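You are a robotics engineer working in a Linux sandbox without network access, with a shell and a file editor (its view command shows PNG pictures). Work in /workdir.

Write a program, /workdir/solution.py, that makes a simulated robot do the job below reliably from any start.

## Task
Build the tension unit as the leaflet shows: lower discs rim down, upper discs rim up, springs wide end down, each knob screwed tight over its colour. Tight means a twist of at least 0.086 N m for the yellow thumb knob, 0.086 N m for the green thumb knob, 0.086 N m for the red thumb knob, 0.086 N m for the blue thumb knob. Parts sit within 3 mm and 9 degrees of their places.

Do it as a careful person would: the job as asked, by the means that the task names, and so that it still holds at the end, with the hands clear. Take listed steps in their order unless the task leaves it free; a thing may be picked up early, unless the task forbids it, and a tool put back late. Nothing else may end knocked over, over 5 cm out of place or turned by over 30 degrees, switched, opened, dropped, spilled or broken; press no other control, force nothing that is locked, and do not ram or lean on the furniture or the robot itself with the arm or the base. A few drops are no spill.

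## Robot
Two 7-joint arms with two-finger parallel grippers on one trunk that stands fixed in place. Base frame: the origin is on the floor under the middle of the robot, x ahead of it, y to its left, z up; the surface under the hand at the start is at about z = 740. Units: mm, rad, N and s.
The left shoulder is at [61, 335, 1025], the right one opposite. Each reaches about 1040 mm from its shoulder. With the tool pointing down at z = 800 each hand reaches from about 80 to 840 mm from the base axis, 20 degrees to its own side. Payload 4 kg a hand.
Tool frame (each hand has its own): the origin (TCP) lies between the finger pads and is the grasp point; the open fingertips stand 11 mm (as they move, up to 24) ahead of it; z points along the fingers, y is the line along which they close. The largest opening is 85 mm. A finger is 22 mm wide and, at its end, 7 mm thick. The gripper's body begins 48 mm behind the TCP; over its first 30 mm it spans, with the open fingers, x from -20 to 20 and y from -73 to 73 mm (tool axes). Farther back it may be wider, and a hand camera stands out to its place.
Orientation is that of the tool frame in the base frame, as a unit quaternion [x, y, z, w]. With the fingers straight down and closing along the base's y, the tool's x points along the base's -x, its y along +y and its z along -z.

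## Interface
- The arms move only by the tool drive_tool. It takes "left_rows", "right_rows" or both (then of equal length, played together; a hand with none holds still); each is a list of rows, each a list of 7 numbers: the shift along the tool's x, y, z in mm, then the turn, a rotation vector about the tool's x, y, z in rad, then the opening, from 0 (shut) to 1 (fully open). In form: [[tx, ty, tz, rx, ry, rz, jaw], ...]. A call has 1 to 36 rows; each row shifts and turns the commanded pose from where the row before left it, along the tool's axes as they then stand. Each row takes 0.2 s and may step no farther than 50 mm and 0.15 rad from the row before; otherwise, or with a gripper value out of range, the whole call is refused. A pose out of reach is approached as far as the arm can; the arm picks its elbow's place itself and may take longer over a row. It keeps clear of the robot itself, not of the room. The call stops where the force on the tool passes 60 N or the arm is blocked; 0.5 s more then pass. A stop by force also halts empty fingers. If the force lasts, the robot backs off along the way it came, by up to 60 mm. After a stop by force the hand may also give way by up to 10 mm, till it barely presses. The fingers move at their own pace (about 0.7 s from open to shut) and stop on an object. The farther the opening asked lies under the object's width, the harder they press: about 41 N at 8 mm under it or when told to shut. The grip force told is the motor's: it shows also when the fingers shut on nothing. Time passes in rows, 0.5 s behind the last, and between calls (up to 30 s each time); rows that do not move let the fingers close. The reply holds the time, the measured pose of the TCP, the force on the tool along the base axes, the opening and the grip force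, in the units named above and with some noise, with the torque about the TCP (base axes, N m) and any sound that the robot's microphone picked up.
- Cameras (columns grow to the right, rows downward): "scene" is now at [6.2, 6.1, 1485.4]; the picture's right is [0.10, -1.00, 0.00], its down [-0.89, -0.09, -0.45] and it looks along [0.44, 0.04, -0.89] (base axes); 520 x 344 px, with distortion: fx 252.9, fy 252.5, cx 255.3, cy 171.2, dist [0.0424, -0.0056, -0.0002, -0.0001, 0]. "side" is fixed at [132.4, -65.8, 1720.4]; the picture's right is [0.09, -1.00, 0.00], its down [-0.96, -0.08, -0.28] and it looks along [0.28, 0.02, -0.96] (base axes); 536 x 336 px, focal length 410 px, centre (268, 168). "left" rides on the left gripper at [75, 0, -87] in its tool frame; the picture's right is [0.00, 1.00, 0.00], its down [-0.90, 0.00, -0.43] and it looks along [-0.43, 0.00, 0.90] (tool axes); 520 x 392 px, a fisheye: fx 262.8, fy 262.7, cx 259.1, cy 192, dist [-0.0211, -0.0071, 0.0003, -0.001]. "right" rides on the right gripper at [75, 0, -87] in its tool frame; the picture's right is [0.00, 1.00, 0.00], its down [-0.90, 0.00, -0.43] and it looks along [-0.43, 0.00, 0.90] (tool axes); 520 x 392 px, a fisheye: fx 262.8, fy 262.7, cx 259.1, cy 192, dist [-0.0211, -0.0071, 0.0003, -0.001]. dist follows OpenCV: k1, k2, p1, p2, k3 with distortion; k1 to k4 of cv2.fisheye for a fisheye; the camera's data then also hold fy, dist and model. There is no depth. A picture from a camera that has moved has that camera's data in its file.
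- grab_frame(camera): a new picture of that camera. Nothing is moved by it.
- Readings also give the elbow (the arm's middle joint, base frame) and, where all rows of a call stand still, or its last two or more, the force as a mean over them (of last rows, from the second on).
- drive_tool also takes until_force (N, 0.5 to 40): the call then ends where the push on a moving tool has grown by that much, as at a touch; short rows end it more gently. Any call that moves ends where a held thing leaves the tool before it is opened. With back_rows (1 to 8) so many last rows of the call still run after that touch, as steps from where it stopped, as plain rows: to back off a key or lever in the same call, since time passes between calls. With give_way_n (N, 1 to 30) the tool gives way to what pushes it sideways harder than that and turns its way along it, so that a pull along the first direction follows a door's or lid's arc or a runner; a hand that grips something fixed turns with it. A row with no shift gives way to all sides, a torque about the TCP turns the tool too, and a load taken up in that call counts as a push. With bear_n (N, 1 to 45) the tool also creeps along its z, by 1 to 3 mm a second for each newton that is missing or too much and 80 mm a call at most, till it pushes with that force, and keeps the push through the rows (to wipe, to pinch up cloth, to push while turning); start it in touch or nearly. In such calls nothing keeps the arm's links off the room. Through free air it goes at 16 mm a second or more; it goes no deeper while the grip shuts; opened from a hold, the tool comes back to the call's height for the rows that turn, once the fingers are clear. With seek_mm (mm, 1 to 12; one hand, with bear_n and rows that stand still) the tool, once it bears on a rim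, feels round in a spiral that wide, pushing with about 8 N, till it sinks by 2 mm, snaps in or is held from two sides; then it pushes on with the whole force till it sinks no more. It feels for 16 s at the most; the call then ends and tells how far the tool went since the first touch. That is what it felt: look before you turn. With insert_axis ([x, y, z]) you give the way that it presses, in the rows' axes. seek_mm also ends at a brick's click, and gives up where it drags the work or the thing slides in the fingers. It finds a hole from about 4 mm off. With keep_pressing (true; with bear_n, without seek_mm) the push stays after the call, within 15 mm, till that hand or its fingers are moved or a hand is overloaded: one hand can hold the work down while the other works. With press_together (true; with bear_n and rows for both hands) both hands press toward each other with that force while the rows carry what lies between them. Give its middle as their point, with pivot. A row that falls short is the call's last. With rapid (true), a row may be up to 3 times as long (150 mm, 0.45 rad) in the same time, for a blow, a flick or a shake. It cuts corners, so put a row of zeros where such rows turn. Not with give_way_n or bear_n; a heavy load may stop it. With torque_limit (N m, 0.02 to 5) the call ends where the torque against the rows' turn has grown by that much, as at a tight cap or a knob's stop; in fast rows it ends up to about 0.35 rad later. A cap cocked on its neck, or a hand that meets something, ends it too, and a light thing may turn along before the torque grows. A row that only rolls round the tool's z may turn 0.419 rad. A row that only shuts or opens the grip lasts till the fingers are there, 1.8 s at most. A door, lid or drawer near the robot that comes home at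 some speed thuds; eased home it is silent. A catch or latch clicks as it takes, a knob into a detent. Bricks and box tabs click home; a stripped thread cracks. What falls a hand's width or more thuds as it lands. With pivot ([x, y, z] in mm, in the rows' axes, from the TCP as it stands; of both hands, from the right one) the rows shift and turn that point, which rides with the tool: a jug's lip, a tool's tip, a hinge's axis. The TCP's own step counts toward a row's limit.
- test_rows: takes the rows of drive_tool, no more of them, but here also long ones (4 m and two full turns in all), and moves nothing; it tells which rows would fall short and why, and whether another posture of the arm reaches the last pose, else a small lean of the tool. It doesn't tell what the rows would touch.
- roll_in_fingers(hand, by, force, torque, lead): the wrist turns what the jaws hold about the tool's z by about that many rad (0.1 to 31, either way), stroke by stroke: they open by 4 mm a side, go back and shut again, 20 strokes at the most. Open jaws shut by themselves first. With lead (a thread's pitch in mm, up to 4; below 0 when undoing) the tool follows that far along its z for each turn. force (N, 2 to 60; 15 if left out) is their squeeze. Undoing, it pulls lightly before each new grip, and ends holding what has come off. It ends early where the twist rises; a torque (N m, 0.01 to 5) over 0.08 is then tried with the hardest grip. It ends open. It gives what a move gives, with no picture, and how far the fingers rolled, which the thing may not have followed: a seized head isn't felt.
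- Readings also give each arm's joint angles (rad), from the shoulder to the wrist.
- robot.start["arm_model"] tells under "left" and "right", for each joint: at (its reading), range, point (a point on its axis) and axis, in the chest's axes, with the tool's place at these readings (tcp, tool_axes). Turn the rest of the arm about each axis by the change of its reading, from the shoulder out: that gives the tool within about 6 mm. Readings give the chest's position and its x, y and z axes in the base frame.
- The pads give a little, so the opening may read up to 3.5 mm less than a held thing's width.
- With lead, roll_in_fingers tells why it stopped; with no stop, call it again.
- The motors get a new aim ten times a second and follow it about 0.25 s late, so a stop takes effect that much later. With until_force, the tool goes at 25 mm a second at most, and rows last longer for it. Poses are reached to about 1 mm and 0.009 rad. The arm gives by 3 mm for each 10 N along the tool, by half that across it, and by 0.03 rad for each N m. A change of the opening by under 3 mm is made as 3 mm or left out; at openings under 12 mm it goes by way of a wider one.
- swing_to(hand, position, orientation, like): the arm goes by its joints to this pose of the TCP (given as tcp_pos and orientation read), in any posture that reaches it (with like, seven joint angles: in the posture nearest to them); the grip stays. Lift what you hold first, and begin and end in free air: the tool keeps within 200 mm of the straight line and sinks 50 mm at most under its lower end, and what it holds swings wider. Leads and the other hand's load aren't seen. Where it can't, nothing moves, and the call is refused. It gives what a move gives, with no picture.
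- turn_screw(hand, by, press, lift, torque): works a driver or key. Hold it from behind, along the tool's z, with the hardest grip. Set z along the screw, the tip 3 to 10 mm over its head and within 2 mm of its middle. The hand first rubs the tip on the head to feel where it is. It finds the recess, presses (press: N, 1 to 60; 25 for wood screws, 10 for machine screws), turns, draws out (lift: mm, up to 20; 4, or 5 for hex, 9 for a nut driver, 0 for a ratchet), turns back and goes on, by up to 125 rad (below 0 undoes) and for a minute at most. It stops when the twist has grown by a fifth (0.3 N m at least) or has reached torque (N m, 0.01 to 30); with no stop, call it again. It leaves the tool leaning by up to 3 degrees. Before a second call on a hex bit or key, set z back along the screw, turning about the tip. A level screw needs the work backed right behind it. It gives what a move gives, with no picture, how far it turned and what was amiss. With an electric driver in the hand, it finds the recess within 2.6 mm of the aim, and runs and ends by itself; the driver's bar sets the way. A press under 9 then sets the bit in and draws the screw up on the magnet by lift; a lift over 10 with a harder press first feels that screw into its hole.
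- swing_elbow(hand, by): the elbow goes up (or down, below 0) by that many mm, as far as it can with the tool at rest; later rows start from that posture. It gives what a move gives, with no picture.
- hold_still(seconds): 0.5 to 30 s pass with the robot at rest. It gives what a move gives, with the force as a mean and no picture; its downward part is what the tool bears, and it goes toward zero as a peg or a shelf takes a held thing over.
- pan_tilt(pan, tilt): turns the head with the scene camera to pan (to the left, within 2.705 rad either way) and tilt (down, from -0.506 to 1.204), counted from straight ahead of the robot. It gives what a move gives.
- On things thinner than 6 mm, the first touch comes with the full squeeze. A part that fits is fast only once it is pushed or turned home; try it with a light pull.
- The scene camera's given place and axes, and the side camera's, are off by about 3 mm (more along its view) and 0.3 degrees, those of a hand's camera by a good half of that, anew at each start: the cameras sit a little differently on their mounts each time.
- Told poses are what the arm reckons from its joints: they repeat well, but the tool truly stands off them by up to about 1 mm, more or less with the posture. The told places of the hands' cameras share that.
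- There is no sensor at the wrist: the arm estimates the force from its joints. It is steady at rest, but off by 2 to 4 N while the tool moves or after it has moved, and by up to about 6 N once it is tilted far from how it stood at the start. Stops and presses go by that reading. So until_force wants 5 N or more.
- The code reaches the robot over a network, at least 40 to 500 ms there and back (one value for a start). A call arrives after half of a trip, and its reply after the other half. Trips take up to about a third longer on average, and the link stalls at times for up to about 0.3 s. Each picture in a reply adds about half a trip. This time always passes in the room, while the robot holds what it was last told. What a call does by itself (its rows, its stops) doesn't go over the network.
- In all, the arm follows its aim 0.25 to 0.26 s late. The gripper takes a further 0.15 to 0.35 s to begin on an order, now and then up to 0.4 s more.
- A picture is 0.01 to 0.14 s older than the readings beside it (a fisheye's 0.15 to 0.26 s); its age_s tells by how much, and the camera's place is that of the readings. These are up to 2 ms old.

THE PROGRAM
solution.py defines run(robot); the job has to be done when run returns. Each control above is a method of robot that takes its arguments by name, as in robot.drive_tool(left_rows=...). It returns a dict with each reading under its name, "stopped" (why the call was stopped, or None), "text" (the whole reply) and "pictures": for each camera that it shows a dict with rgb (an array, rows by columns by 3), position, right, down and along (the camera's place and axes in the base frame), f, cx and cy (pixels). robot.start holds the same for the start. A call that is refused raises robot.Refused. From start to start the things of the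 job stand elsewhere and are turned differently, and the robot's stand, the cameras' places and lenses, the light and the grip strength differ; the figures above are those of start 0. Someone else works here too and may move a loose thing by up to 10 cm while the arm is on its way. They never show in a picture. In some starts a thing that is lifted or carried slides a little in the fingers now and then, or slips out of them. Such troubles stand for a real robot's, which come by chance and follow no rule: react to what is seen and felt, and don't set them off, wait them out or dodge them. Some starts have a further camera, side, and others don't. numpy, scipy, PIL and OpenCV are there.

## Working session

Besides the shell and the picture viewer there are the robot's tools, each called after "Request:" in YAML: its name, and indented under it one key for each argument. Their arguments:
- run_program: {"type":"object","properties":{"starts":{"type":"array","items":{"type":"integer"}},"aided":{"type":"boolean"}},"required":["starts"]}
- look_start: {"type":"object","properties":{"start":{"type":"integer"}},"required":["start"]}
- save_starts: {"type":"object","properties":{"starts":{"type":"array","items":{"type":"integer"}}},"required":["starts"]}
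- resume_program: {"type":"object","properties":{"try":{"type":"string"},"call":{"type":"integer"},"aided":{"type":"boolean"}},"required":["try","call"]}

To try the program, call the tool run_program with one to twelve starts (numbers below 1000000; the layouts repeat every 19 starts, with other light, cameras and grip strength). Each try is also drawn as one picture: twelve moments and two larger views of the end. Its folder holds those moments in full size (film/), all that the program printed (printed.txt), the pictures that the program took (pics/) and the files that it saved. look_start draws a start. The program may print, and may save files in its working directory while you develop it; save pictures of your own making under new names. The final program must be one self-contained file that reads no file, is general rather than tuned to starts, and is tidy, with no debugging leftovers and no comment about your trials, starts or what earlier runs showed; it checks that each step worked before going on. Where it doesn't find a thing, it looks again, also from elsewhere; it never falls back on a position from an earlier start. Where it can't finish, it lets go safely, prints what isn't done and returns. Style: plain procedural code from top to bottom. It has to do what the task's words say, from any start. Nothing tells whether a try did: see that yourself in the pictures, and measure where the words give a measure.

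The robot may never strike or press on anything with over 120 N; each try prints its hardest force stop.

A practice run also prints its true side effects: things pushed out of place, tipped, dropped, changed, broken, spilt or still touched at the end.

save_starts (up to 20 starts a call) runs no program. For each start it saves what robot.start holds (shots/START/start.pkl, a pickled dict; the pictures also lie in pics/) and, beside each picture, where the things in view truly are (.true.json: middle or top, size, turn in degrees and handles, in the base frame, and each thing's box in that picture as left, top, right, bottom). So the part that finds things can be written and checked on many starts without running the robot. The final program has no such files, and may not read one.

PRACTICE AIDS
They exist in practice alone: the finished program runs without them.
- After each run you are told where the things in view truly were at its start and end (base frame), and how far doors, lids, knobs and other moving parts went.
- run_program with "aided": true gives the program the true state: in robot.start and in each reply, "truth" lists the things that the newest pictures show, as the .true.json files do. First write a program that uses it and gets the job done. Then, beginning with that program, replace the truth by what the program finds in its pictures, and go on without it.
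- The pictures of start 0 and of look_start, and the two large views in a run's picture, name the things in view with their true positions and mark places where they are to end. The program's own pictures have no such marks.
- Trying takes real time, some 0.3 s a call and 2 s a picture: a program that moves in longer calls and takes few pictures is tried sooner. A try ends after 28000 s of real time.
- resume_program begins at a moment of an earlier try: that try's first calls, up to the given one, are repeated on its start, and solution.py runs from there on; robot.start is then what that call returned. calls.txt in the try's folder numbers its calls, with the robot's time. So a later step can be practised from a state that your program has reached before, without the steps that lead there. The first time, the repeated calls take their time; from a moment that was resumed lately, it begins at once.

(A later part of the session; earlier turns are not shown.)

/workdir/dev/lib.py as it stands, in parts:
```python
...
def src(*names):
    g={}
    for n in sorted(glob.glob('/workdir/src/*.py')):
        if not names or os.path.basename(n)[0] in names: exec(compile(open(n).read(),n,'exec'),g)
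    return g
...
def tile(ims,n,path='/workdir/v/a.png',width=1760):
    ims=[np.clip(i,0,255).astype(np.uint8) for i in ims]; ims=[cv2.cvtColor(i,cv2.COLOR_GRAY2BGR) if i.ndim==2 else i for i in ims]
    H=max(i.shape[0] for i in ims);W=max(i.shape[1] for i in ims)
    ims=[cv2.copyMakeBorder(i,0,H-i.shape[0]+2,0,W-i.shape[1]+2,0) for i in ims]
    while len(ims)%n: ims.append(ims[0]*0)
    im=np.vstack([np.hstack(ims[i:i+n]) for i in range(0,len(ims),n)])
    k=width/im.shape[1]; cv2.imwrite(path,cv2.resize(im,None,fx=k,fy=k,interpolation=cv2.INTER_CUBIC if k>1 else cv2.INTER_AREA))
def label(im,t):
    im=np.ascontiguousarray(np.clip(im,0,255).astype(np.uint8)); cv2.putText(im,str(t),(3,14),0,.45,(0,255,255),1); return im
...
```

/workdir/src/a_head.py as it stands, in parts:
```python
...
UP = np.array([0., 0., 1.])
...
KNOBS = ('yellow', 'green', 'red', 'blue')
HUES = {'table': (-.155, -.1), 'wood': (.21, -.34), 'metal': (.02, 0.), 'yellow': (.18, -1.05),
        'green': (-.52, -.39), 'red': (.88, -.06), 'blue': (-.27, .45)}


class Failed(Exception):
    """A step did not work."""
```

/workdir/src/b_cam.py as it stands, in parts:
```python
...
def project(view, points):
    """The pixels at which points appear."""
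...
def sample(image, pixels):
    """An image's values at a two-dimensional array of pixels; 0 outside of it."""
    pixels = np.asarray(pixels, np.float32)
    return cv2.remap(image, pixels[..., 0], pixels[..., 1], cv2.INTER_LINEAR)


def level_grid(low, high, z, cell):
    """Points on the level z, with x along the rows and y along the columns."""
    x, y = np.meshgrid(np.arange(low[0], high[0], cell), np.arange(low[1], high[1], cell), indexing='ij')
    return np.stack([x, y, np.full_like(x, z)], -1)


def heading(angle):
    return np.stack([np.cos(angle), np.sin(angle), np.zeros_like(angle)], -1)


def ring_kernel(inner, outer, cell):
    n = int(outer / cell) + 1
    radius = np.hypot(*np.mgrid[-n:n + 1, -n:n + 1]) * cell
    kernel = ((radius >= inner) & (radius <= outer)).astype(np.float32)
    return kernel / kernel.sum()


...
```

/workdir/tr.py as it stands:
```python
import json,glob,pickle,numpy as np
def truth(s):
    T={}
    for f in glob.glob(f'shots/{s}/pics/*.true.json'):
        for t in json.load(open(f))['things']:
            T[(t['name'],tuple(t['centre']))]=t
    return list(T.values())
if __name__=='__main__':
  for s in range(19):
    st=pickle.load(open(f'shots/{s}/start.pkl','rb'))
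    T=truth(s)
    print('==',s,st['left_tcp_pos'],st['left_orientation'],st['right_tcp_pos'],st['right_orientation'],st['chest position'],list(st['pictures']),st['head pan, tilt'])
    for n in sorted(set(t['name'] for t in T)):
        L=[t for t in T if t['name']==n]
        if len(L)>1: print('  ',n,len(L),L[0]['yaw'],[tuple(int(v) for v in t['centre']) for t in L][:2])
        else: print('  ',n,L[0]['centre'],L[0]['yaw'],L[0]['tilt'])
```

```bash
cd /workdir && python - <<'E'
p='/workdir/src/a_head.py'
s=open(p).read()
s=s.replace("'yellow': (.18, -1.05),","'yellow': (.08, -.74),").replace("'green': (-.52, -.39), 'red': (.88, -.06), 'blue': (-.27, .45)","'green': (-.46, -.34), 'red': (.7, -.06), 'blue': (-.25, .4)")
open(p,'w').write(s)
E
cat > src/f_find.py <<'E'
# ---------------------------------------------------------------- finding parts

def top_view(views, grid, name, best=False):
    """A material's share at the points of a grid: the views' mean, near ones counting most, or their best."""
    shares, weights = [], []
    for view in views:
        pixels = project(view, grid)
        shares.append(sample(view.maps[name], pixels))
        weights.append(sample(view.maps['seen'], pixels) * (200 / np.linalg.norm(grid - view.origin, axis=-1)) ** 6)
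    if best:
        return np.max(shares, 0)
    return (np.sum(np.multiply(shares, weights), 0) / (np.sum(weights, 0) + 1e-9)).astype(np.float32)


def ring_mean(image, inner, outer):
    return cv2.filter2D(image, -1, ring_kernel(inner, outer, CELL))


def spot_round(views, kind, low, high, table):
    """Likely places of a kind of round part between two corners: its material, with bare floor round it."""
    grid = level_grid(low, high, table + (19 if kind == 'disc' else 14), CELL)
    inside = top_view(views, grid, kind if kind in KNOBS else 'metal')
    floor, seen = top_view(views, grid, 'floor'), top_view(views, grid, 'seen')
    inner, outer, around = {'disc': (6, 10.5, 16), 'spring': (0, 4.5, 11)}.get(kind, (0, 9, 17))
    score = ring_mean(inside, inner, outer) * ring_mean(floor, around, around + 5) / (ring_mean(seen, around, around + 5) + .05)
    peaks = (score == cv2.dilate(score, np.ones((11, 11)))) & (score > .25)
    wood = ring_mean(top_view(views, grid, 'wood'), around, around + 5)
    light = ring_mean(top_view(views, grid, 'light'), 0, outer) / (ring_mean(top_view(views, grid, 'light'), around, around + 5) + 1)
    return [SimpleNamespace(place=grid[i, j], score=score[i, j], on_tray=wood[i, j], light=light[i, j]) for i, j in np.argwhere(peaks)]
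E
sed -i 's/^HOVER = 100.*/&\nCELL = 2.               # of the maps in which parts are looked for/' src/a_head.py
cd dev && cat > t19.py <<'E'
from lib import *
sys.path.insert(0,'/workdir'); os.chdir('/workdir')
from tr import truth
g=src()
D=pickle.load(open('/workdir/dev/d014.pkl','rb'))
for s in D:
    L,b=D[s]; T=truth(s)
    cast={h:g['colour_cast']([v for e,v in L if e['hand']==h and e['tag']=='survey'],b[h]) for h in b}
    V=[g['classify'](v,cast[e['hand']],e['jaw']) for e,v in L if e['tag'] in('survey',)]
    B=b['left']
    for kind in ('disc','spring')+g['KNOBS']:
        t0=time.time()
        C=g['spot_round'](V,kind,B[:2]-[240,340],B[:2]+[260,440],740)
        print(s,kind,round(time.time()-t0,2))
        for c in sorted(C,key=lambda c:-c.score):
            t=min(T,key=lambda t:np.linalg.norm(c.place[:2]-t['centre'][:2])); d=np.linalg.norm(c.place[:2]-t['centre'][:2])
            print('    %.2f wood %.2f light %.2f'%(c.score,c.on_tray,c.light),(c.place[:2]-B[:2]).round(),(t['name'],round(d,1)) if d<12 else '')
E
python t19.py > /tmp/o.txt; head -95 /tmp/o.txt
```

```text
4 disc 0.39
    0.91 wood 0.98 light 1.29 [-18. 210.] ('tension disc', np.float64(2.2))
    0.90 wood 0.97 light 1.26 [-70. 204.] ('tension disc', np.float64(3.2))
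    0.89 wood 0.85 light 1.20 [-124.  250.] ('tension disc', np.float64(1.8))
    0.89 wood 0.94 light 1.30 [-120.  198.] ('tension disc', np.float64(1.7))
    0.89 wood 0.85 light 1.27 [ 34. 216.] ('tension disc', np.float64(2.4))
    0.89 wood 0.82 light 1.15 [-22. 262.] ('tension disc', np.float64(3.0))
    0.88 wood 0.84 light 1.20 [-74. 256.] ('tension disc', np.float64(2.2))
    0.88 wood 0.00 light 1.18 [-44. 350.] 
    0.83 wood 0.61 light 1.13 [ 32. 266.] ('tension disc', np.float64(1.1))
    0.83 wood 0.00 light 1.08 [-44. 410.] 
    0.59 wood 0.00 light 1.33 [-132.  362.] 
    0.51 wood 0.09 light 1.37 [ 30. 100.] 
    0.51 wood 0.10 light 1.20 [ -6. 126.] 
    0.50 wood 0.16 light 1.24 [  -4. -130.] 
    0.50 wood 0.00 light 1.23 [-134.  116.] 
    0.49 wood 0.00 light 0.86 [ 50. 422.] 
    0.49 wood 0.00 light 1.33 [ 224. -188.] 
    0.49 wood 0.00 light 1.22 [-78. -34.] 
    0.48 wood 0.00 light 0.78 [ 48. 360.] 
    0.47 wood 0.11 light 1.44 [  30. -100.] 
    0.46 wood 0.00 light 1.37 [-136.  432.] 
    0.46 wood 0.00 light 1.41 [-134.  396.] 
    0.46 wood 0.00 light 1.19 [-92.   0.] 
    0.46 wood 0.00 light 1.22 [-108.   46.] ('eyelet bar', np.float64(6.2))
    0.46 wood 0.00 light 1.15 [-120.   78.] 
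    0.46 wood 0.00 light 1.21 [-98.  18.] 
    0.45 wood 0.00 light 1.25 [ 90. 216.] 
    0.44 wood 0.31 light 1.39 [-22.  98.] 
    0.43 wood 0.00 light 1.29 [  88. -186.] 
    0.43 wood 0.28 light 1.44 [-22. -98.] 
    0.42 wood 0.00 light 1.32 [104. 352.] 
    0.39 wood 0.00 light 0.95 [-136.  414.] 
    0.39 wood 0.00 light 1.42 [100. 422.] 
    0.38 wood 0.04 light 1.13 [30. 52.] 
    0.38 wood 0.25 light 1.28 [-22.  50.] 
    0.36 wood 0.00 light 1.58 [154. 342.] 
    0.35 wood 0.00 light 0.86 [ 258. -304.] 
    0.35 wood 0.00 light 1.27 [32.  8.] 
    0.35 wood 0.00 light 1.78 [226. 232.] 
    0.34 wood 0.00 light 1.19 [102. 394.] 
    0.34 wood 0.22 light 1.30 [-22.   0.] 
    0.34 wood 0.00 light 1.02 [ 190. -306.] 
    0.33 wood 0.00 light 1.02 [ 224. -306.] 
    0.32 wood 0.00 light 0.98 [  82. -304.] 
    0.32 wood 0.00 light 1.45 [150. 438.] 
    0.32 wood 0.00 light 1.00 [  60. -304.] 
    0.31 wood 0.00 light 1.18 [178. 228.] 
    0.31 wood 0.00 light 1.00 [ -62. -302.] 
    0.31 wood 0.00 light 1.02 [ 126. -306.] 
    0.31 wood 0.00 light 1.18 [208. 232.] 
    0.31 wood 0.00 light 1.12 [ 88. 174.] 
    0.31 wood 0.00 light 1.02 [ 164. -190.] 
    0.31 wood 0.01 light 0.75 [-220. -254.] 
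    0.30 wood 0.00 light 1.13 [ 198. -190.] 
    0.30 wood 0.00 light 1.13 [ 88. 142.] 
    0.30 wood 0.01 light 1.18 [ 32. -50.] 
    0.30 wood 0.00 light 0.98 [  14. -302.] 
    0.30 wood 0.00 light 0.97 [ -26. -302.] 
    0.30 wood 0.01 light 0.83 [-220. -226.] 
    0.30 wood 0.00 light 1.10 [ 86. 106.] 
    0.30 wood 0.00 light 0.81 [-222.  198.] 
    0.30 wood 0.01 light 0.81 [-220. -196.] 
    0.30 wood 0.00 light 0.86 [-222.  246.] 
    0.30 wood 0.00 light 1.02 [ 144. -190.] 
    0.30 wood 0.00 light 0.98 [ -88. -302.] 
    0.30 wood 0.00 light 0.86 [-222.  148.] 
    0.30 wood 0.00 light 0.88 [-222.  278.] 
    0.30 wood 0.00 light 1.10 [86. 88.] 
    0.30 wood 0.00 light 1.10 [86. 76.] 
    0.30 wood 0.01 light 0.89 [-222.  408.] 
    0.30 wood 0.01 light 0.85 [-220. -160.] 
    0.30 wood 0.00 light 0.81 [-222.  122.] 
    0.29 wood 0.00 light 1.09 [84.  0.] 
    0.29 wood 0.00 light 1.07 [ 82. -72.] 
    0.29 wood 0.00 light 1.10 [ 84. -34.] 
    0.29 wood 0.20 light 1.22 [-24. -56.] 
    0.29 wood 0.00 light 1.07 [  82. -102.] 
    0.29 wood 0.01 light 0.84 [-222.  438.] 
    0.29 wood 0.00 light 0.86 [-222.   82.] 
    0.29 wood 0.00 light 0.87 [-220. -280.] 
    0.29 wood 0.00 light 0.86 [-222.   96.] 
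    0.29 wood 0.00 light 1.11 [86. 48.] 
    0.29 wood 0.01 light 0.87 [-220. -128.] 
    0.29 wood 0.00 light 1.08 [84. 30.] 
    0.29 wood 0.00 light 0.91 [-218.  308.] 
    0.29 wood 0.00 light 0.90 [-218.  322.] 
    0.29 wood 0.00 light 0.94 [-220.  356.] 
    0.29 wood 0.00 light 1.07 [  82. -134.] 
    0.29 wood 0.00 light 0.91 [-218.  -70.] 
    0.29 wood 0.01 light 1.05 [130. 232.] 
    0.28 wood 0.01 light 0.89 [-218. -104.] 
    0.28 wood 0.00 light 0.87 [-222.   36.] 
    0.28 wood 0.00 light 0.85 [-220.    0.] 
    0.28 wood 0.00 light 0.86 [-220.   18.] 
```

```bash
cd /workdir/dev && grep -v "^    0\.[234]" /tmp/o.txt | sed 's/np.float64//' | awk '/^[0-9]/{print;n=0;next}{n++; if(n<=12)print}' | head -190
```

```text
4 disc 0.39
    0.91 wood 0.98 light 1.29 [-18. 210.] ('tension disc', (2.2))
    0.90 wood 0.97 light 1.26 [-70. 204.] ('tension disc', (3.2))
    0.89 wood 0.85 light 1.20 [-124.  250.] ('tension disc', (1.8))
    0.89 wood 0.94 light 1.30 [-120.  198.] ('tension disc', (1.7))
    0.89 wood 0.85 light 1.27 [ 34. 216.] ('tension disc', (2.4))
    0.89 wood 0.82 light 1.15 [-22. 262.] ('tension disc', (3.0))
    0.88 wood 0.84 light 1.20 [-74. 256.] ('tension disc', (2.2))
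    0.88 wood 0.00 light 1.18 [-44. 350.] 
    0.83 wood 0.61 light 1.13 [ 32. 266.] ('tension disc', (1.1))
    0.83 wood 0.00 light 1.08 [-44. 410.] 
    0.59 wood 0.00 light 1.33 [-132.  362.] 
    0.51 wood 0.09 light 1.37 [ 30. 100.] 
4 spring 0.37
    0.77 wood 0.99 light 0.66 [ -34. -198.] ('tension spring', (1.7))
    0.75 wood 0.00 light 0.63 [ 52. 424.] 
    0.74 wood 0.00 light 0.56 [ 52. 362.] 
    0.73 wood 0.99 light 0.60 [  16. -202.] ('tension spring', (2.5))
    0.73 wood 0.00 light 1.47 [-136.  122.] 
    0.73 wood 0.99 light 0.61 [ -86. -194.] ('tension spring', (1.7))
    0.71 wood 0.00 light 1.42 [-76. -42.] 
    0.65 wood 0.00 light 0.74 [-42. 412.] 
    0.62 wood 0.00 light 0.66 [-42. 354.] 
    0.62 wood 0.67 light 1.35 [ 28. 220.] ('tension disc', (9.5))
    0.61 wood 0.00 light 1.41 [-120.   76.] 
    0.61 wood 0.00 light 1.41 [-112.   54.] 
4 yellow 0.38
    0.92 wood 0.95 light 1.12 [ -38. -246.] ('yellow thumb knob', (1.5))
4 green 0.38
    0.85 wood 0.00 light 0.99 [-148. -124.] ('green thumb knob', (0.8))
4 red 0.38
    0.85 wood 0.02 light 0.91 [  80. -246.] ('red thumb knob', (3.3))
4 blue 0.38
    0.89 wood 0.91 light 0.81 [ -90. -242.] 
7 disc 0.36
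    0.92 wood 0.99 light 1.30 [-16. 200.] ('tension disc', (1.8))
    0.91 wood 0.98 light 1.30 [-68. 212.] ('tension disc', (3.5))
    0.91 wood 0.00 light 1.34 [-42. 352.] 
    0.91 wood 0.97 light 1.30 [-116.  224.] ('tension disc', (1.4))
    0.90 wood 0.91 light 1.29 [ 34. 188.] ('tension disc', (2.6))
    0.90 wood 0.00 light 1.24 [-42. 410.] 
    0.89 wood 0.82 light 1.22 [-54. 262.] ('tension disc', (0.7))
    0.88 wood 0.81 light 1.18 [ -2. 250.] ('tension disc', (1.0))
    0.87 wood 0.80 light 1.25 [-104.  274.] ('tension disc', (0.7))
    0.84 wood 0.55 light 1.20 [ 50. 238.] ('tension disc', (1.9))
    0.57 wood 0.00 light 0.82 [ 50. 422.] 
    0.57 wood 0.00 light 1.30 [-132.  360.] 
7 spring 0.35
    0.86 wood 0.98 light 0.57 [  54. -182.] ('tension spring', (1.8))
    0.84 wood 0.99 light 0.60 [ -48. -174.] ('tension spring', (0.4))
    0.82 wood 0.99 light 0.61 [-100. -170.] ('tension spring', (0.4))
    0.82 wood 0.99 light 0.71 [   2. -178.] ('tension spring', (2.3))
    0.76 wood 0.00 light 1.47 [-174.  110.] 
    0.74 wood 0.00 light 1.45 [-196.  284.] 
    0.74 wood 0.00 light 0.63 [ 52. 362.] 
    0.73 wood 0.00 light 0.56 [ 52. 426.] 
    0.62 wood 0.66 light 1.38 [ 30. 194.] ('tension disc', (7.8))
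    0.61 wood 0.64 light 1.39 [-20. 206.] ('tension disc', (7.0))
    0.61 wood 0.00 light 1.23 [-178.  144.] 
    0.60 wood 0.64 light 1.33 [-72. 218.] ('tension disc', (8.6))
7 yellow 0.34
    0.91 wood 0.95 light 1.09 [   0. -226.] ('yellow thumb knob', (0.7))
7 green 0.35
    0.88 wood 0.00 light 0.98 [-108.  -96.] ('green thumb knob', (0.4))
7 red 0.35
    0.87 wood 0.32 light 0.85 [  52. -262.] ('red thumb knob', (0.7))
7 blue 0.35
    0.89 wood 0.92 light 0.81 [ -52. -222.] 
8 disc 0.35
    0.92 wood 0.98 light 1.35 [-108.  218.] ('tension disc', (2.1))
    0.92 wood 0.99 light 1.34 [-60. 200.] ('tension disc', (2.4))
    0.91 wood 0.00 light 1.34 [-42. 352.] 
    0.91 wood 0.93 light 1.32 [-10. 182.] ('tension disc', (0.7))
    0.90 wood 0.92 light 1.36 [-156.  236.] ('tension disc', (2.1))
    0.90 wood 0.00 light 1.24 [-42. 410.] 
    0.89 wood 0.78 light 1.26 [-38. 248.] ('tension disc', (1.7))
    0.88 wood 0.82 light 1.26 [-88. 266.] ('tension disc', (0.7))
    0.86 wood 0.69 light 1.20 [ 10. 228.] ('tension disc', (1.8))
    0.84 wood 0.80 light 1.24 [-136.  284.] ('tension disc', (0.9))
    0.57 wood 0.00 light 1.33 [-132.  362.] 
    0.57 wood 0.11 light 1.21 [ -6. 126.] 
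8 spring 0.36
    0.84 wood 0.99 light 0.62 [  -8. -196.] ('tension spring', (2.1))
    0.82 wood 0.98 light 0.63 [ -60. -192.] ('tension spring', (1.5))
    0.79 wood 0.99 light 0.55 [  44. -198.] ('tension spring', (2.1))
    0.76 wood 0.00 light 1.46 [-164.   60.] 
    0.76 wood 0.00 light 1.55 [-128. -110.] 
    0.71 wood 0.99 light 0.66 [-112. -190.] ('tension spring', (2.1))
    0.68 wood 0.00 light 0.60 [ 54. 362.] 
    0.67 wood 0.00 light 0.67 [ 54. 424.] 
    0.63 wood 0.00 light 3.25 [220. 348.] 
    0.61 wood 0.68 light 1.35 [-134.  284.] ('tension disc', (2.7))
    0.61 wood 0.64 light 1.50 [-16. 182.] ('tension disc', (6.4))
    0.61 wood 0.00 light 1.42 [-142.  -44.] 
8 yellow 0.34
    0.88 wood 0.04 light 1.38 [-82. -28.] ('yellow thumb knob', (2.9))
8 green 0.34
    0.92 wood 0.00 light 0.94 [-172. -226.] ('green thumb knob', (0.5))
8 red 0.33
    0.74 wood 0.06 light 1.06 [  68. -140.] ('red thumb knob', (3.0))
8 blue 0.33
    0.88 wood 0.90 light 0.80 [ -62. -242.] 
11 disc 0.34
    0.92 wood 0.00 light 1.27 [-42. 352.] 
    0.92 wood 0.98 light 1.34 [-52. 178.] ('tension disc', (2.7))
    0.91 wood 0.97 light 1.37 [ -4. 200.] ('tension disc', (1.4))
    0.91 wood 0.98 light 1.32 [-98. 156.] ('tension disc', (2.8))
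    0.91 wood 0.00 light 1.16 [-42. 412.] 
    0.90 wood 0.84 light 1.34 [ 42. 222.] ('tension disc', (1.5))
    0.89 wood 0.92 light 1.16 [-118.  200.] ('tension disc', (1.6))
    0.88 wood 0.89 light 1.15 [-72. 224.] ('tension disc', (2.4))
    0.87 wood 0.93 light 1.14 [-24. 246.] ('tension disc', (1.6))
    0.82 wood 0.68 light 1.14 [ 24. 268.] ('tension disc', (1.7))
    0.58 wood 0.00 light 1.36 [-130.  364.] 
    0.56 wood 0.11 light 1.24 [ -6. 126.] 
11 spring 0.34
    0.82 wood 0.97 light 0.64 [  38. -176.] ('tension spring', (2.4))
    0.81 wood 0.99 light 0.63 [ -12. -176.] ('tension spring', (1.6))
    0.76 wood 0.00 light 1.34 [-140.   62.] 
    0.74 wood 0.00 light 1.53 [-64. -94.] 
    0.73 wood 0.98 light 0.57 [ -64. -174.] ('tension spring', (0.7))
    0.73 wood 0.99 light 0.68 [-116. -172.] ('tension spring', (0.7))
    0.62 wood 0.66 light 1.42 [-10. 200.] ('tension disc', (7.4))
    0.62 wood 0.00 light 1.72 [-140.  360.] 
    0.61 wood 0.00 light 1.39 [-88. -44.] 
    0.61 wood 0.00 light 1.43 [-74. -74.] 
    0.61 wood 0.00 light 1.48 [-120.   22.] 
    0.60 wood 0.66 light 1.38 [ 36. 224.] ('tension disc', (7.5))
11 yellow 0.33
    0.90 wood 0.38 light 1.21 [ -14. -252.] ('yellow thumb knob', (2.0))
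11 green 0.34
    0.85 wood 0.00 light 0.94 [-188. -112.] ('green thumb knob', (2.2))
11 red 0.34
    0.78 wood 0.04 light 0.99 [ 142. -238.] ('red thumb knob', (3.4))
11 blue 0.34
    0.88 wood 0.90 light 0.81 [ -66. -222.] 
```

```bash
cd /workdir && cat > src/g_fit.py <<'E'
def outline_points(kind, centre, axis):
    """Points on the circles that bound a round part."""
    across = np.linalg.svd(axis[None])[2][1:]
    spokes = heading(np.linspace(0, 2 * np.pi, 20, endpoint=False))[:, :2] @ across
    return np.concatenate([centre + along * axis + radius * spokes for radius, along in PROFILES.get(kind, PROFILES['knob'])])


def fit_round(views, kind, place, table):
    """The centre and axis (toward the narrow end) with which a round part best covers its material in the views."""
    normals = heading(np.linspace(0, 2 * np.pi, 24, endpoint=False))[:, :2].T
    windows = []
    for view in views:
        size = (22 if kind == 'spring' else 26) * view.focal[0] / np.linalg.norm(place - view.origin)
        steps = np.arange(-size, size, 1.5)
        pixels = np.stack(np.meshgrid(steps, steps), -1) + project(view, place)
        seen = sample(view.maps['seen'], pixels) > .99
        share = sample(view.maps[kind if kind in KNOBS else 'metal'], pixels)
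        if kind == 'disc':
            share = cv2.morphologyEx(share, cv2.MORPH_CLOSE, ring_kernel(0, 4.5, 1).astype(bool).astype(np.uint8))
        windows.append((view, pixels[seen] @ normals, share[seen]))

    def misfit(x, turn):
        axis = turn.apply(Rotation.from_rotvec([x[3], x[4], 0]).apply(UP))
        points = outline_points(kind, x[:3], axis)
        gaps = [np.clip(.5 + x[5] - (reach - (project(view, points) @ normals).max(0)).max(1) / 2, 0, 1) - share
                for view, reach, share in windows]
        return np.concatenate(gaps + [[x[5], min(points[:, 2].min() - table, 0) / 2]])

    fits = []
    for start in ([0, 0, 0], [np.pi, 0, 0], *(np.pi / 2 * heading(np.arange(6) * np.pi / 3))):
        turn = Rotation.from_rotvec(start)
        fit = least_squares(misfit, np.r_[place, 0, 0, 0], args=(turn,), x_scale=[1, 1, 1, .1, .1, .3], diff_step=None, ftol=1e-3, max_nfev=15)
        fits.append((fit.cost, fit.x, turn.apply(Rotation.from_rotvec([*fit.x[3:5], 0]).apply(UP))))
    return fits
E
python - <<'E'
p='/workdir/src/a_head.py'
s=open(p).read()
s=s.replace("\n\nclass Failed","""
# Radii of the round parts along their axes, which point from the wide end to the narrow one.
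PROFILES = {'disc': ((12.3, -2.5), (12.3, .5), (9.5, 2.5)), 'spring': ((7.5, -9), (5.5, 9)),
            'knob': ((12.75, -9), (10.5, 9))}


class Failed""").replace("}\n\n\n#","}\n\n#")
open(p,'w').write(s)
E
cd dev && cat > t20.py <<'E'
from lib import *
g=src()
D=pickle.load(open('/workdir/dev/d014.pkl','rb'))
ims=[]
for s in D:
    L,b=D[s]
    cast={h:g['colour_cast']([v for e,v in L if e['hand']==h and e['tag']=='survey'],b[h]) for h in b}
    C=[(e,v) for e,v in L if e['tag']=='close' and 'bar' not in e['thing']['name']]
    for (e,v),(e2,v2) in zip(C[::2],C[1::2]):
        V=[g['classify'](x,cast[e['hand']],40) for x in (v,v2)]; t=e['thing']
        kind=t['name'].split()[0 if 'knob' in t['name'] else 1]
        t0=time.time(); F=g['fit_round'](V,kind,np.array(t['centre'])+[2,-2,1.],740); dt=time.time()-t0
        best=min(F,key=lambda f:f[0])
        print(s,kind,t['tilt'],'%.2fs'%dt,best[1][:3]-t['centre'],'grow %.2f'%best[1][5],best[2],' '.join('%.1f/%.2f'%(f[0],f[2][2]) for f in F))
        for x in V:
            c=g['project'](x,t['centre']); k=4
            im=cv2.resize(cv2.getRectSubPix(x.rgb[...,::-1].copy(),(56,56),(float(c[0]),float(c[1]))),None,fx=k,fy=k,interpolation=cv2.INTER_CUBIC); im=label(im,s)
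            p=(g['project'](x,g['outline_points'](kind,best[1][:3],best[2]))-c+28)*k
            cv2.polylines(im,[cv2.convexHull(p.astype(np.int32))],True,(255,0,255),1); ims.append(im)
tile(ims,12,width=2000)
E
python t20.py
```

```text
4 disc 180 0.40s [-0.99  0.29 -1.29] grow 0.06 [0.16 0.08 0.98] 8.3/0.98 8.3/-0.98 17.9/0.76 28.1/-0.73 17.5/-0.73 18.9/-0.78 38.2/0.71 17.6/0.72
4 disc 0 0.42s [-1.11  0.55  1.64] grow 0.15 [-0.13 -0.16 -0.98] 18.3/0.98 18.3/-0.98 49.0/0.62 176.5/0.04 39.1/-0.68 54.1/-0.60 181.3/-0.02 39.6/0.68
4 disc 0 0.44s [-1.34  1.02  3.96] grow 0.24 [0.11 0.1  0.99] 12.3/0.99 12.3/-0.99 32.1/0.79 176.4/0.05 22.9/-0.90 41.1/-0.76 181.2/-0.02 24.1/0.83
4 disc 180 0.44s [-0.58  0.84 -3.37] grow 0.15 [-0.09 -0.13 -0.99] 8.9/0.99 8.9/-0.99 20.7/0.73 31.6/-0.76 19.1/-0.74 22.3/-0.77 71.3/0.59 19.2/0.74
4 spring 95 0.28s [-0.28 -0.66 -0.42] grow -1.50 [-0.98  0.2   0.08] 33.2/0.96 20.2/-0.70 60.3/-0.15 34.8/0.14 34.1/0.11 65.8/0.10 18.9/0.08 36.4/-0.11
4 spring 0 0.31s [-0.81 -0.14 -0.05] grow -0.83 [ 0.   -0.05  1.  ] 12.3/1.00 20.4/-0.99 50.9/-0.13 37.7/-0.03 41.1/0.11 51.7/0.05 29.8/-0.23 40.5/-0.15
4 yellow 0 0.39s [-0.84  0.09 -0.77] grow 0.46 [-0.02  0.01  1.  ] 5.4/1.00 16.4/-1.00 44.6/0.10 36.1/-0.15 31.4/-0.28 48.2/-0.14 31.5/0.17 31.0/0.31
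4 green 0 0.32s [ 0.29 -0.09 -0.95] grow 0.32 [-0.03 -0.01  1.  ] 4.9/1.00 19.7/-1.00 48.3/0.00 30.5/-0.13 35.0/-0.12 48.1/-0.03 35.0/0.11 35.6/0.12
4 red 0 0.33s [-0.06  0.56 -0.28] grow 0.02 [-0.01  0.01  1.  ] 4.1/1.00 17.6/-1.00 46.5/0.09 32.9/-0.15 30.1/-0.28 44.3/-0.13 32.3/0.14 33.0/0.22
7 disc 180 0.46s [-0.94 -0.88 -0.61] grow 0.08 [0.18 0.08 0.98] 18.8/0.98 18.8/-0.98 29.7/0.84 34.1/-0.76 30.9/-0.74 29.2/-0.89 36.9/0.74 31.2/0.73
7 disc 0 0.47s [-1.18 -0.33  1.96] grow 0.32 [-0.23  0.   -0.97] 18.0/0.97 18.0/-0.97 34.4/0.91 69.3/-0.61 34.6/-0.81 36.9/-0.89 56.6/0.68 36.5/0.79
7 disc 0 0.46s [-1.16 -0.08  3.61] grow 0.35 [0.19 0.04 0.98] 13.5/0.98 13.5/-0.98 29.3/0.92 53.8/-0.72 25.4/-0.88 33.7/-0.89 49.2/0.74 26.5/0.84
7 disc 180 0.46s [-0.89 -0.69 -0.91] grow 0.19 [0.12 0.16 0.98] 14.0/0.98 14.0/-0.98 27.8/0.71 27.1/-0.83 24.9/-0.72 27.1/-0.74 28.6/0.82 25.1/0.71
7 spring 0 0.32s [-0.11  0.32  0.83] grow -0.79 [ 0.   -0.03  1.  ] 17.1/1.00 26.3/-0.99 61.1/-0.14 38.0/0.29 45.8/0.14 62.2/0.08 36.9/-0.32 47.0/-0.14
7 spring 0 0.36s [-0.04  0.4   0.07] grow -0.79 [-0.02 -0.04  1.  ] 15.6/1.00 25.1/-0.99 59.6/-0.07 39.7/0.26 48.9/0.12 60.5/0.04 36.1/-0.31 50.7/-0.15
7 yellow 0 0.42s [ 0.29 -0.24 -1.05] grow 0.53 [-0.03  0.01  1.  ] 3.9/1.00 17.8/-1.00 51.9/0.11 42.2/-0.14 34.5/-0.27 51.8/-0.13 36.0/0.16 33.9/0.25
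7 green 0 0.37s [ 0.5  -0.02 -0.26] grow 0.39 [-0.02 -0.01  1.  ] 3.5/1.00 20.4/-0.99 48.6/0.07 34.2/-0.17 30.0/-0.22 47.7/-0.09 33.2/0.19 32.4/0.23
7 red 23 0.49s [0.11 0.29 0.34] grow 0.06 [-0.02 -0.38  0.92] 4.4/0.92 30.0/-1.00 31.1/-0.36 44.1/-0.24 38.3/0.15 26.3/0.49 36.2/0.27 41.8/-0.17
8 disc 180 0.50s [-1.29 -0.53 -0.88] grow 0.06 [-0.17 -0.14 -0.98] 23.3/0.98 23.3/-0.98 36.0/0.72 179.7/0.03 36.1/-0.71 36.1/-0.71 109.7/0.44 36.1/0.71
8 disc 0 0.49s [-0.37 -0.19  4.94] grow 0.30 [0.12 0.08 0.99] 7.9/0.99 8.1/-0.99 23.0/0.77 170.5/0.06 18.4/-0.90 23.8/-0.79 171.7/-0.03 19.2/0.85
8 disc 0 0.44s [-0.75 -0.87  5.27] grow 0.27 [0.11 0.05 0.99] 9.3/0.99 9.3/-0.99 20.9/0.84 169.0/0.05 17.8/-0.96 22.9/-0.80 167.9/-0.06 18.4/0.94
8 disc 180 0.51s [-0.19 -1.5  -1.38] grow 0.14 [-0.15 -0.14 -0.98] 9.4/0.98 9.4/-0.98 23.5/0.71 23.5/-0.84 23.1/-0.71 24.3/-0.71 23.5/0.82 23.2/0.71
8 spring 0 0.34s [-1.04 -0.63  2.46] grow -0.87 [-0.01 -0.02  1.  ] 10.1/1.00 19.4/-0.99 52.2/-0.10 32.1/0.29 40.7/0.10 55.5/0.04 28.9/-0.33 43.0/-0.12
8 spring 0 0.34s [-1.06 -0.58  2.19] grow -0.83 [ 0.   -0.03  1.  ] 14.4/1.00 27.5/-0.99 54.3/-0.08 35.7/0.26 55.2/-0.01 58.2/0.05 35.4/-0.26 47.9/-0.16
8 yellow 0 0.39s [-0.87 -0.68  0.59] grow 0.24 [-0.04 -0.    1.  ] 5.4/1.00 14.5/-1.00 45.3/-0.01 27.9/-0.15 28.6/-0.21 45.4/-0.06 29.7/0.17 29.4/0.16
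8 green 0 0.37s [-0.99 -0.    1.27] grow 0.43 [-0.04 -0.    1.  ] 4.2/1.00 16.9/-1.00 47.3/0.05 35.4/-0.18 33.2/-0.26 45.4/-0.12 34.4/0.16 33.8/0.25
8 red 0 0.22s [ 0.38 -0.63 -0.03] grow 0.02 [0.04 0.   1.  ] 9.4/1.00 17.3/-1.00 19.4/-0.19 21.7/-0.03 22.9/-0.14 20.9/0.16 16.5/0.01 24.0/-0.10
8 blue 0 0.42s [-1.63 -0.33  1.98] grow -0.37 [-0.03  0.    1.  ] 4.6/1.00 14.8/-1.00 45.7/0.06 33.3/-0.12 39.6/0.09 41.7/-0.10 27.7/0.13 29.8/0.25
11 disc 180 0.54s [-0.61  0.95 -0.2 ] grow 0.14 [0.14 0.15 0.98] 10.3/0.98 10.3/-0.98 23.7/0.66 29.2/-0.80 21.5/-0.71 24.7/-0.65 27.0/0.79 21.5/0.70
11 disc 0 0.51s [-0.81  0.96  3.81] grow 0.31 [0.15 0.08 0.99] 9.1/0.99 9.1/-0.99 26.5/0.76 178.9/0.06 22.9/-0.72 28.2/-0.77 182.7/0.03 22.9/0.73
11 disc 0 0.50s [-1.8  -0.68  6.37] grow 0.11 [0.15 0.07 0.99] 12.9/0.99 12.9/-0.99 27.7/0.81 177.6/0.01 24.2/-0.85 31.1/-0.76 86.2/0.66 25.3/0.82
11 disc 180 0.50s [-0.52  0.02 -1.76] grow 0.21 [-0.11 -0.17 -0.98] 12.6/0.98 12.6/-0.98 24.7/0.71 161.8/0.04 24.0/-0.76 25.2/-0.71 161.2/0.05 24.3/0.75
11 spring 0 0.41s [-0.12  0.92  1.54] grow -0.89 [ 0.02 -0.05  1.  ] 16.0/1.00 20.9/-0.99 66.7/0.05 34.6/0.24 37.6/0.21 67.0/0.05 41.0/-0.13 35.2/-0.22
11 spring 0 0.40s [0.25 1.46 1.13] grow -0.95 [ 0.   -0.05  1.  ] 22.1/1.00 28.5/-0.99 66.8/-0.02 40.1/0.26 42.8/0.16 68.8/0.17 39.6/-0.25 41.6/-0.23
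11 yellow 27 0.51s [ 0.01  0.71 -1.  ] grow 0.45 [-0.07 -0.34  0.94] 8.3/0.94 29.3/-0.97 65.5/0.04 46.7/-0.19 52.2/-0.06 63.5/-0.05 32.0/0.35 52.4/-0.01
11 green 0 0.44s [-0.4   0.56  0.59] grow 0.14 [-0.02 -0.01  1.  ] 4.9/1.00 20.7/-1.00 43.5/-0.07 25.5/-0.22 34.2/-0.16 45.6/0.04 28.0/0.16 33.1/0.19
11 red 0 0.32s [0.01 1.11 2.69] grow -0.04 [-0.01 -0.02  1.  ] 3.8/1.00 9.3/-1.00 31.1/0.08 19.4/-0.19 19.5/-0.25 29.2/-0.09 19.1/0.22 19.1/0.20
```

View /workdir/v/a.png

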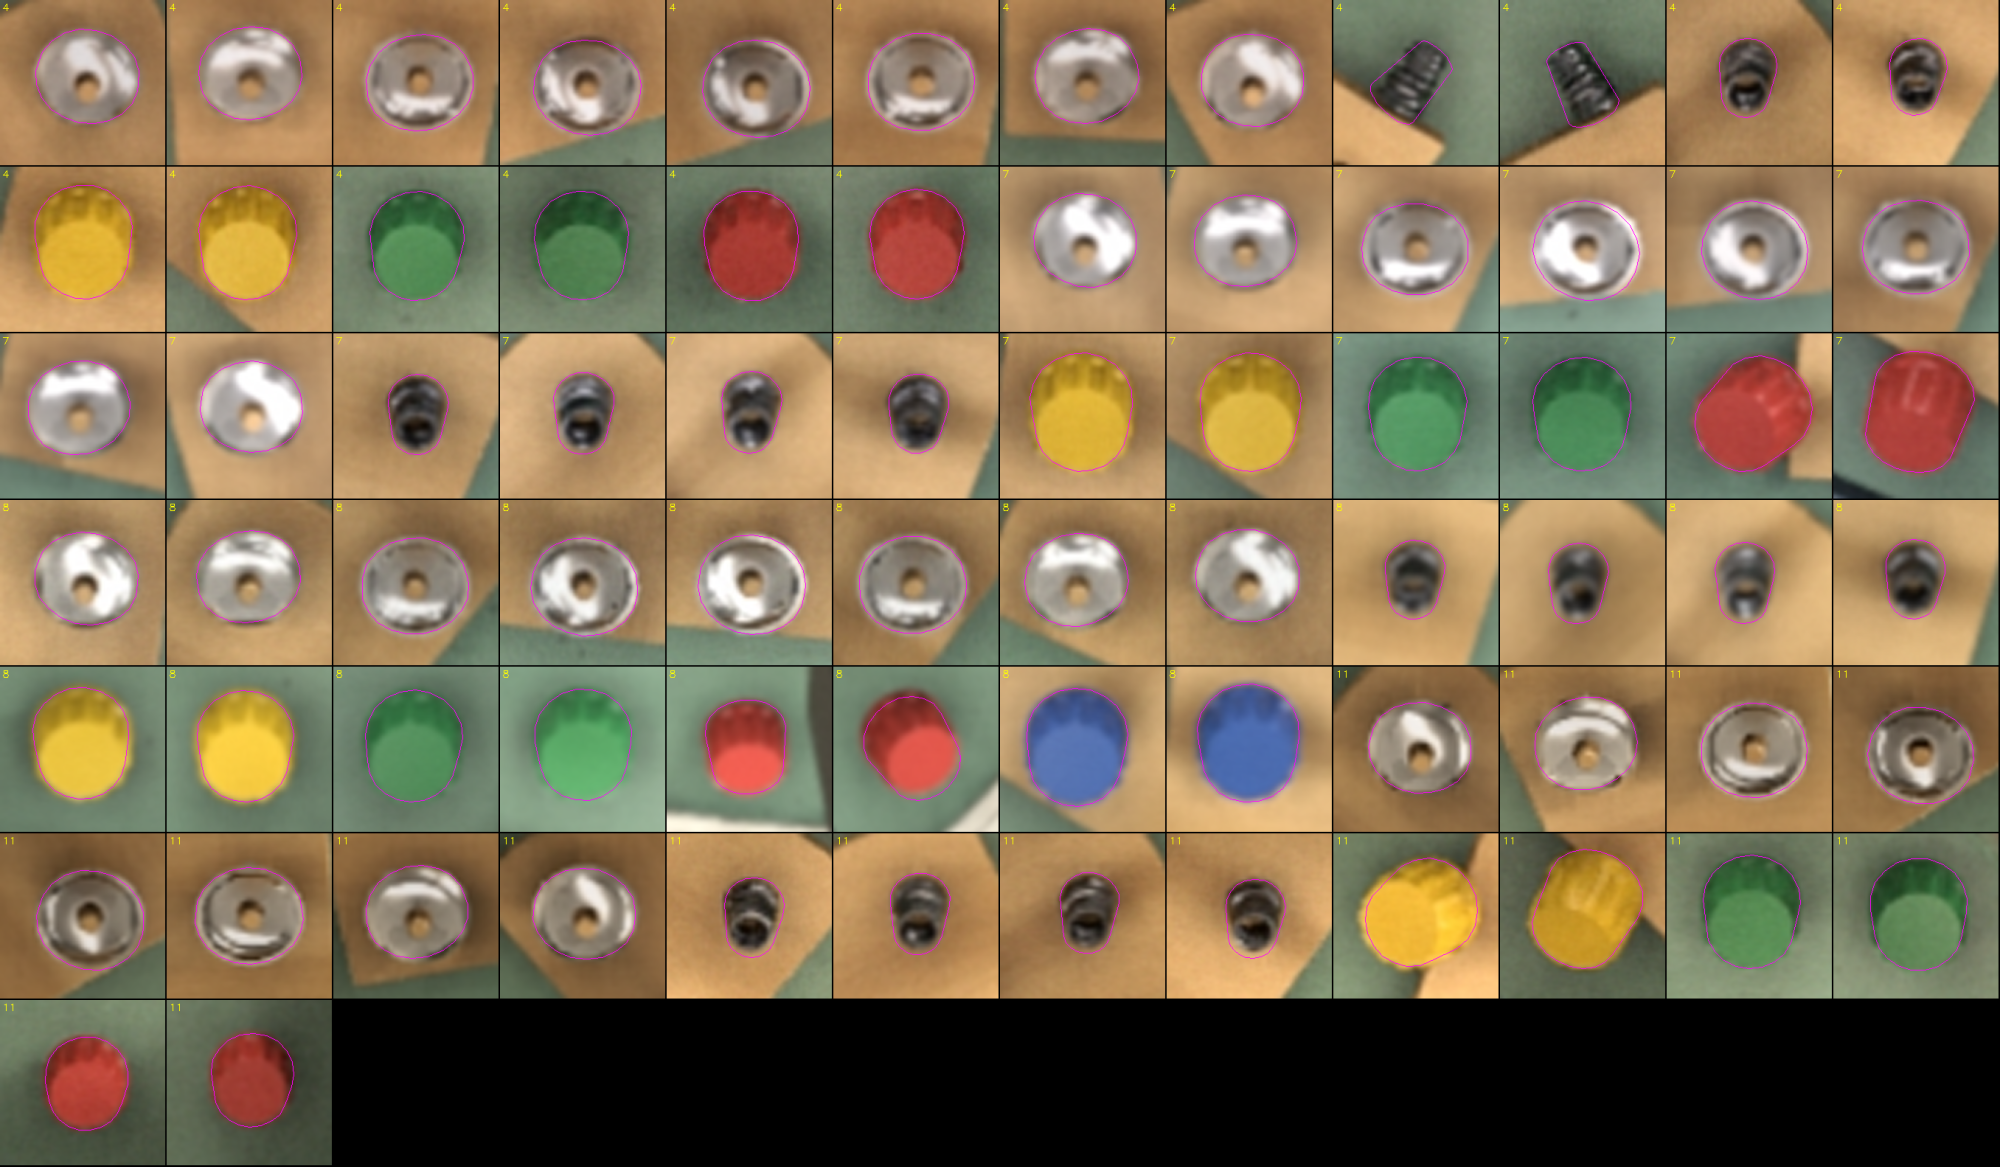

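```bash
cd /workdir/dev && cat > t21.py <<'E'
from lib import *
g=src()
g['PROFILES']['disc']=((12.3,-.5),(12.3,.5))
D=pickle.load(open('/workdir/dev/d014.pkl','rb'))
for s in D:
    L,b=D[s]
    cast={h:g['colour_cast']([v for e,v in L if e['hand']==h and e['tag']=='survey'],b[h]) for h in b}
    C=[(e,v) for e,v in L if e['tag']=='close' and 'disc' in e['thing']['name']]
    for (e,v),(e2,v2) in zip(C[::2],C[1::2]):
        V=[g['classify'](x,cast[e['hand']],40) for x in (v,v2)]; t=e['thing']
        F=g['fit_round'](V,'disc',np.array(t['centre'])+[2,-2,1.],740)
        best=F[0]; c=best[1][:3]
        print(s,t['tilt'],c-t['centre'],'z %.1f'%c[2],'grow %.2f'%best[1][5],best[2],'%.1f'%best[0])
        r=np.arange(7.5,14.1,.5); sp=g['heading'](np.linspace(0,6.283,48,endpoint=False))
        for x in V:
            I=np.log(g['sample'](x.rgb,g['project'](x,c+sp[:,None]*r[:,None]))[...,2]+4)
            I=I-I.mean(1,keepdims=True)
            hole=x.maps['wood']; p=g['project'](x,c); yy,xx=np.mgrid[:392,:520]; w=hole*(np.hypot(xx-p[0],yy-p[1])<11)
            off=np.array([(w*xx).sum(),(w*yy).sum()])/w.sum()-p
            print('      ',(np.median(I,0)*100).round().astype(int),off)
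E
python t21.py
```

```text
4 180 [-1.17  0.19 -2.15] z 755.9 grow 0.20 [0.11 0.06 0.99] 8.2
       [ 19  18  19  18  17  16  14   9  -3 -14 -24 -31 -36 -41] [-0.31  3.4 ]
       [ 22  18  18  18  17  16  15  12   3 -11 -25 -31 -33 -35] [0.26 3.39]
4 0 [-1.02  0.69  2.75] z 763.8 grow 0.28 [0.07 0.11 0.99] 17.2
       [ 17  15  13  12   5  -3  -9   2  11  12   4  -9 -25 -32] [-0.05 -1.65]
       [ 24  19  13  10   8   4  -2   0   4   5  -5 -14 -17 -18] [-0.16 -1.65]
4 0 [-1.48  0.91  3.14] z 764.1 grow 0.38 [0.06 0.07 1.  ] 11.6
       [ 10  11   6  -1 -10 -19 -14  -9   6  17   8  -5 -19 -24] [-0.16 -1.23]
       [ 15  14  12   8   0 -11  -8   4  15  16   6 -11 -28 -36] [ 0.01 -1.24]
4 180 [-0.5   0.98 -2.3 ] z 755.7 grow 0.28 [0.04 0.09 0.99] 8.7
       [ 19  21  21  18  18  17  15  10   6  -4 -20 -30 -46 -53] [0.16 2.88]
       [ 17  16  17  19  19  18  16  12   6 -11 -23 -34 -46 -51] [-0.15  3.46]
7 180 [-1.12 -0.96 -1.53] z 756.5 grow 0.19 [0.12 0.05 0.99] 18.5
       [ 28  26  24  22  18  15  12   2  -7 -17 -26 -29 -36 -35] [-0.42  3.39]
       [ 23  22  19  18  18  17  13   7  -6 -16 -26 -27 -27 -30] [0.22 3.62]
7 0 [-0.97 -0.29  2.87] z 763.9 grow 0.45 [ 0.15 -0.01  0.99] 17.1
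       [ 21  18  16   9   3  -5 -12  -5   6   7  -1 -10 -19 -25] [ 0.55 -1.4 ]
       [ 22  16   6  -3 -10 -17 -13   0  12  19  14   0 -15 -29] [ 0.11 -1.08]
7 0 [-1.38 -0.16  2.77] z 763.8 grow 0.45 [ 0.12 -0.01  0.99] 13.0
       [ 20  13   3  -2  -8 -14  -8   2  19  17  10  -5 -20 -28] [-0.29 -0.92]
       [ 15  14  12   9   4  -6  -6  -1  10  11   4 -13 -26 -34] [ 0.04 -1.1 ]
7 180 [-1.   -0.87 -1.83] z 756.2 grow 0.29 [0.06 0.12 0.99] 13.9
       [ 21  22  23  23  21  20  16  11  -1 -16 -26 -34 -40 -46] [0.28 3.05]
       [ 20  20  20  20  19  18  14   6  -4 -17 -26 -35 -43 -45] [0.06 2.95]
8 180 [-1.11 -0.41  0.12] z 758.1 grow 0.19 [0.11 0.09 0.99] 23.2
       [ 37  34  28  24  21  18  12   3  -9 -23 -32 -34 -37 -38] [-0.77  3.26]
       [ 18  19  23  23  24  18  16  11  -1 -14 -28 -31 -33 -36] [-0.07  3.25]
8 0 [-0.51 -0.3   4.06] z 765.1 grow 0.40 [0.08 0.01 1.  ] 7.5
       [ 13  12  11  10   7  -5  -6   2  12  14   4 -13 -28 -36] [ 0.07 -1.21]
       [ 32  23   6   2  -3 -13 -16  -4  12  21  10 -12 -30 -35] [-0.06 -1.16]
8 0 [-0.85 -0.94  4.27] z 765.3 grow 0.38 [0.05 0.01 1.  ] 9.0
       [ 34  24  10  -3  -9 -14 -10   0  15  26  11 -10 -22 -32] [-0.3  -1.18]
       [ 10   9   9   7   4  -6 -10   0  16  18   5 -12 -28 -37] [ 0.2  -1.11]
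8 180 [-0.05 -1.37 -0.34] z 757.7 grow 0.28 [0.1  0.1  0.99] 9.2
       [ 20  21  21  22  22  21  18  12   1 -13 -26 -36 -42 -45] [0.1 3.1]
       [ 29  26  23  21  21  21  19  13   1 -16 -29 -35 -48 -51] [-0.34  3.34]
11 180 [-0.76  0.81 -1.08] z 756.9 grow 0.26 [0.1  0.09 0.99] 10.2
       [ 16  17  17  16  17  22  21  18   9  -3 -21 -37 -41 -43] [0.09 3.05]
       [ 20  16  16  20  20  20  19  14   6  -9 -27 -36 -41 -45] [0.15 3.17]
11 0 [-0.96  0.87  2.83] z 763.8 grow 0.43 [0.1  0.04 0.99] 9.1
       [ 17  14  12  10   6  -6 -21  -2  17  25  14 -10 -28 -34] [ 0.03 -1.3 ]
       [ 10   8  10  13  12  -1 -12  -2  10  16  13  -2 -14 -23] [-0.07 -1.08]
11 0 [-1.97 -0.75  5.48] z 766.5 grow 0.24 [0.09 0.03 1.  ] 12.6
       [  9   9  10  10   5  -8 -15  -4  18  24  13  -3 -27 -32] [-0.16 -1.57]
       [ 19  18  15  12   8 -15 -20  10  23  23   3 -22 -35 -38] [ 0.45 -1.03]
11 180 [-0.44  0.14 -0.59] z 757.4 grow 0.32 [0.06 0.11 0.99] 12.3
       [ 25  25  18  16  19  21  21  18  12  -1 -19 -43 -58 -67] [0.54 3.24]
       [ 16  18  19  20  19  24  24  16  10   0 -17 -38 -51 -57] [0.14 2.59]
```

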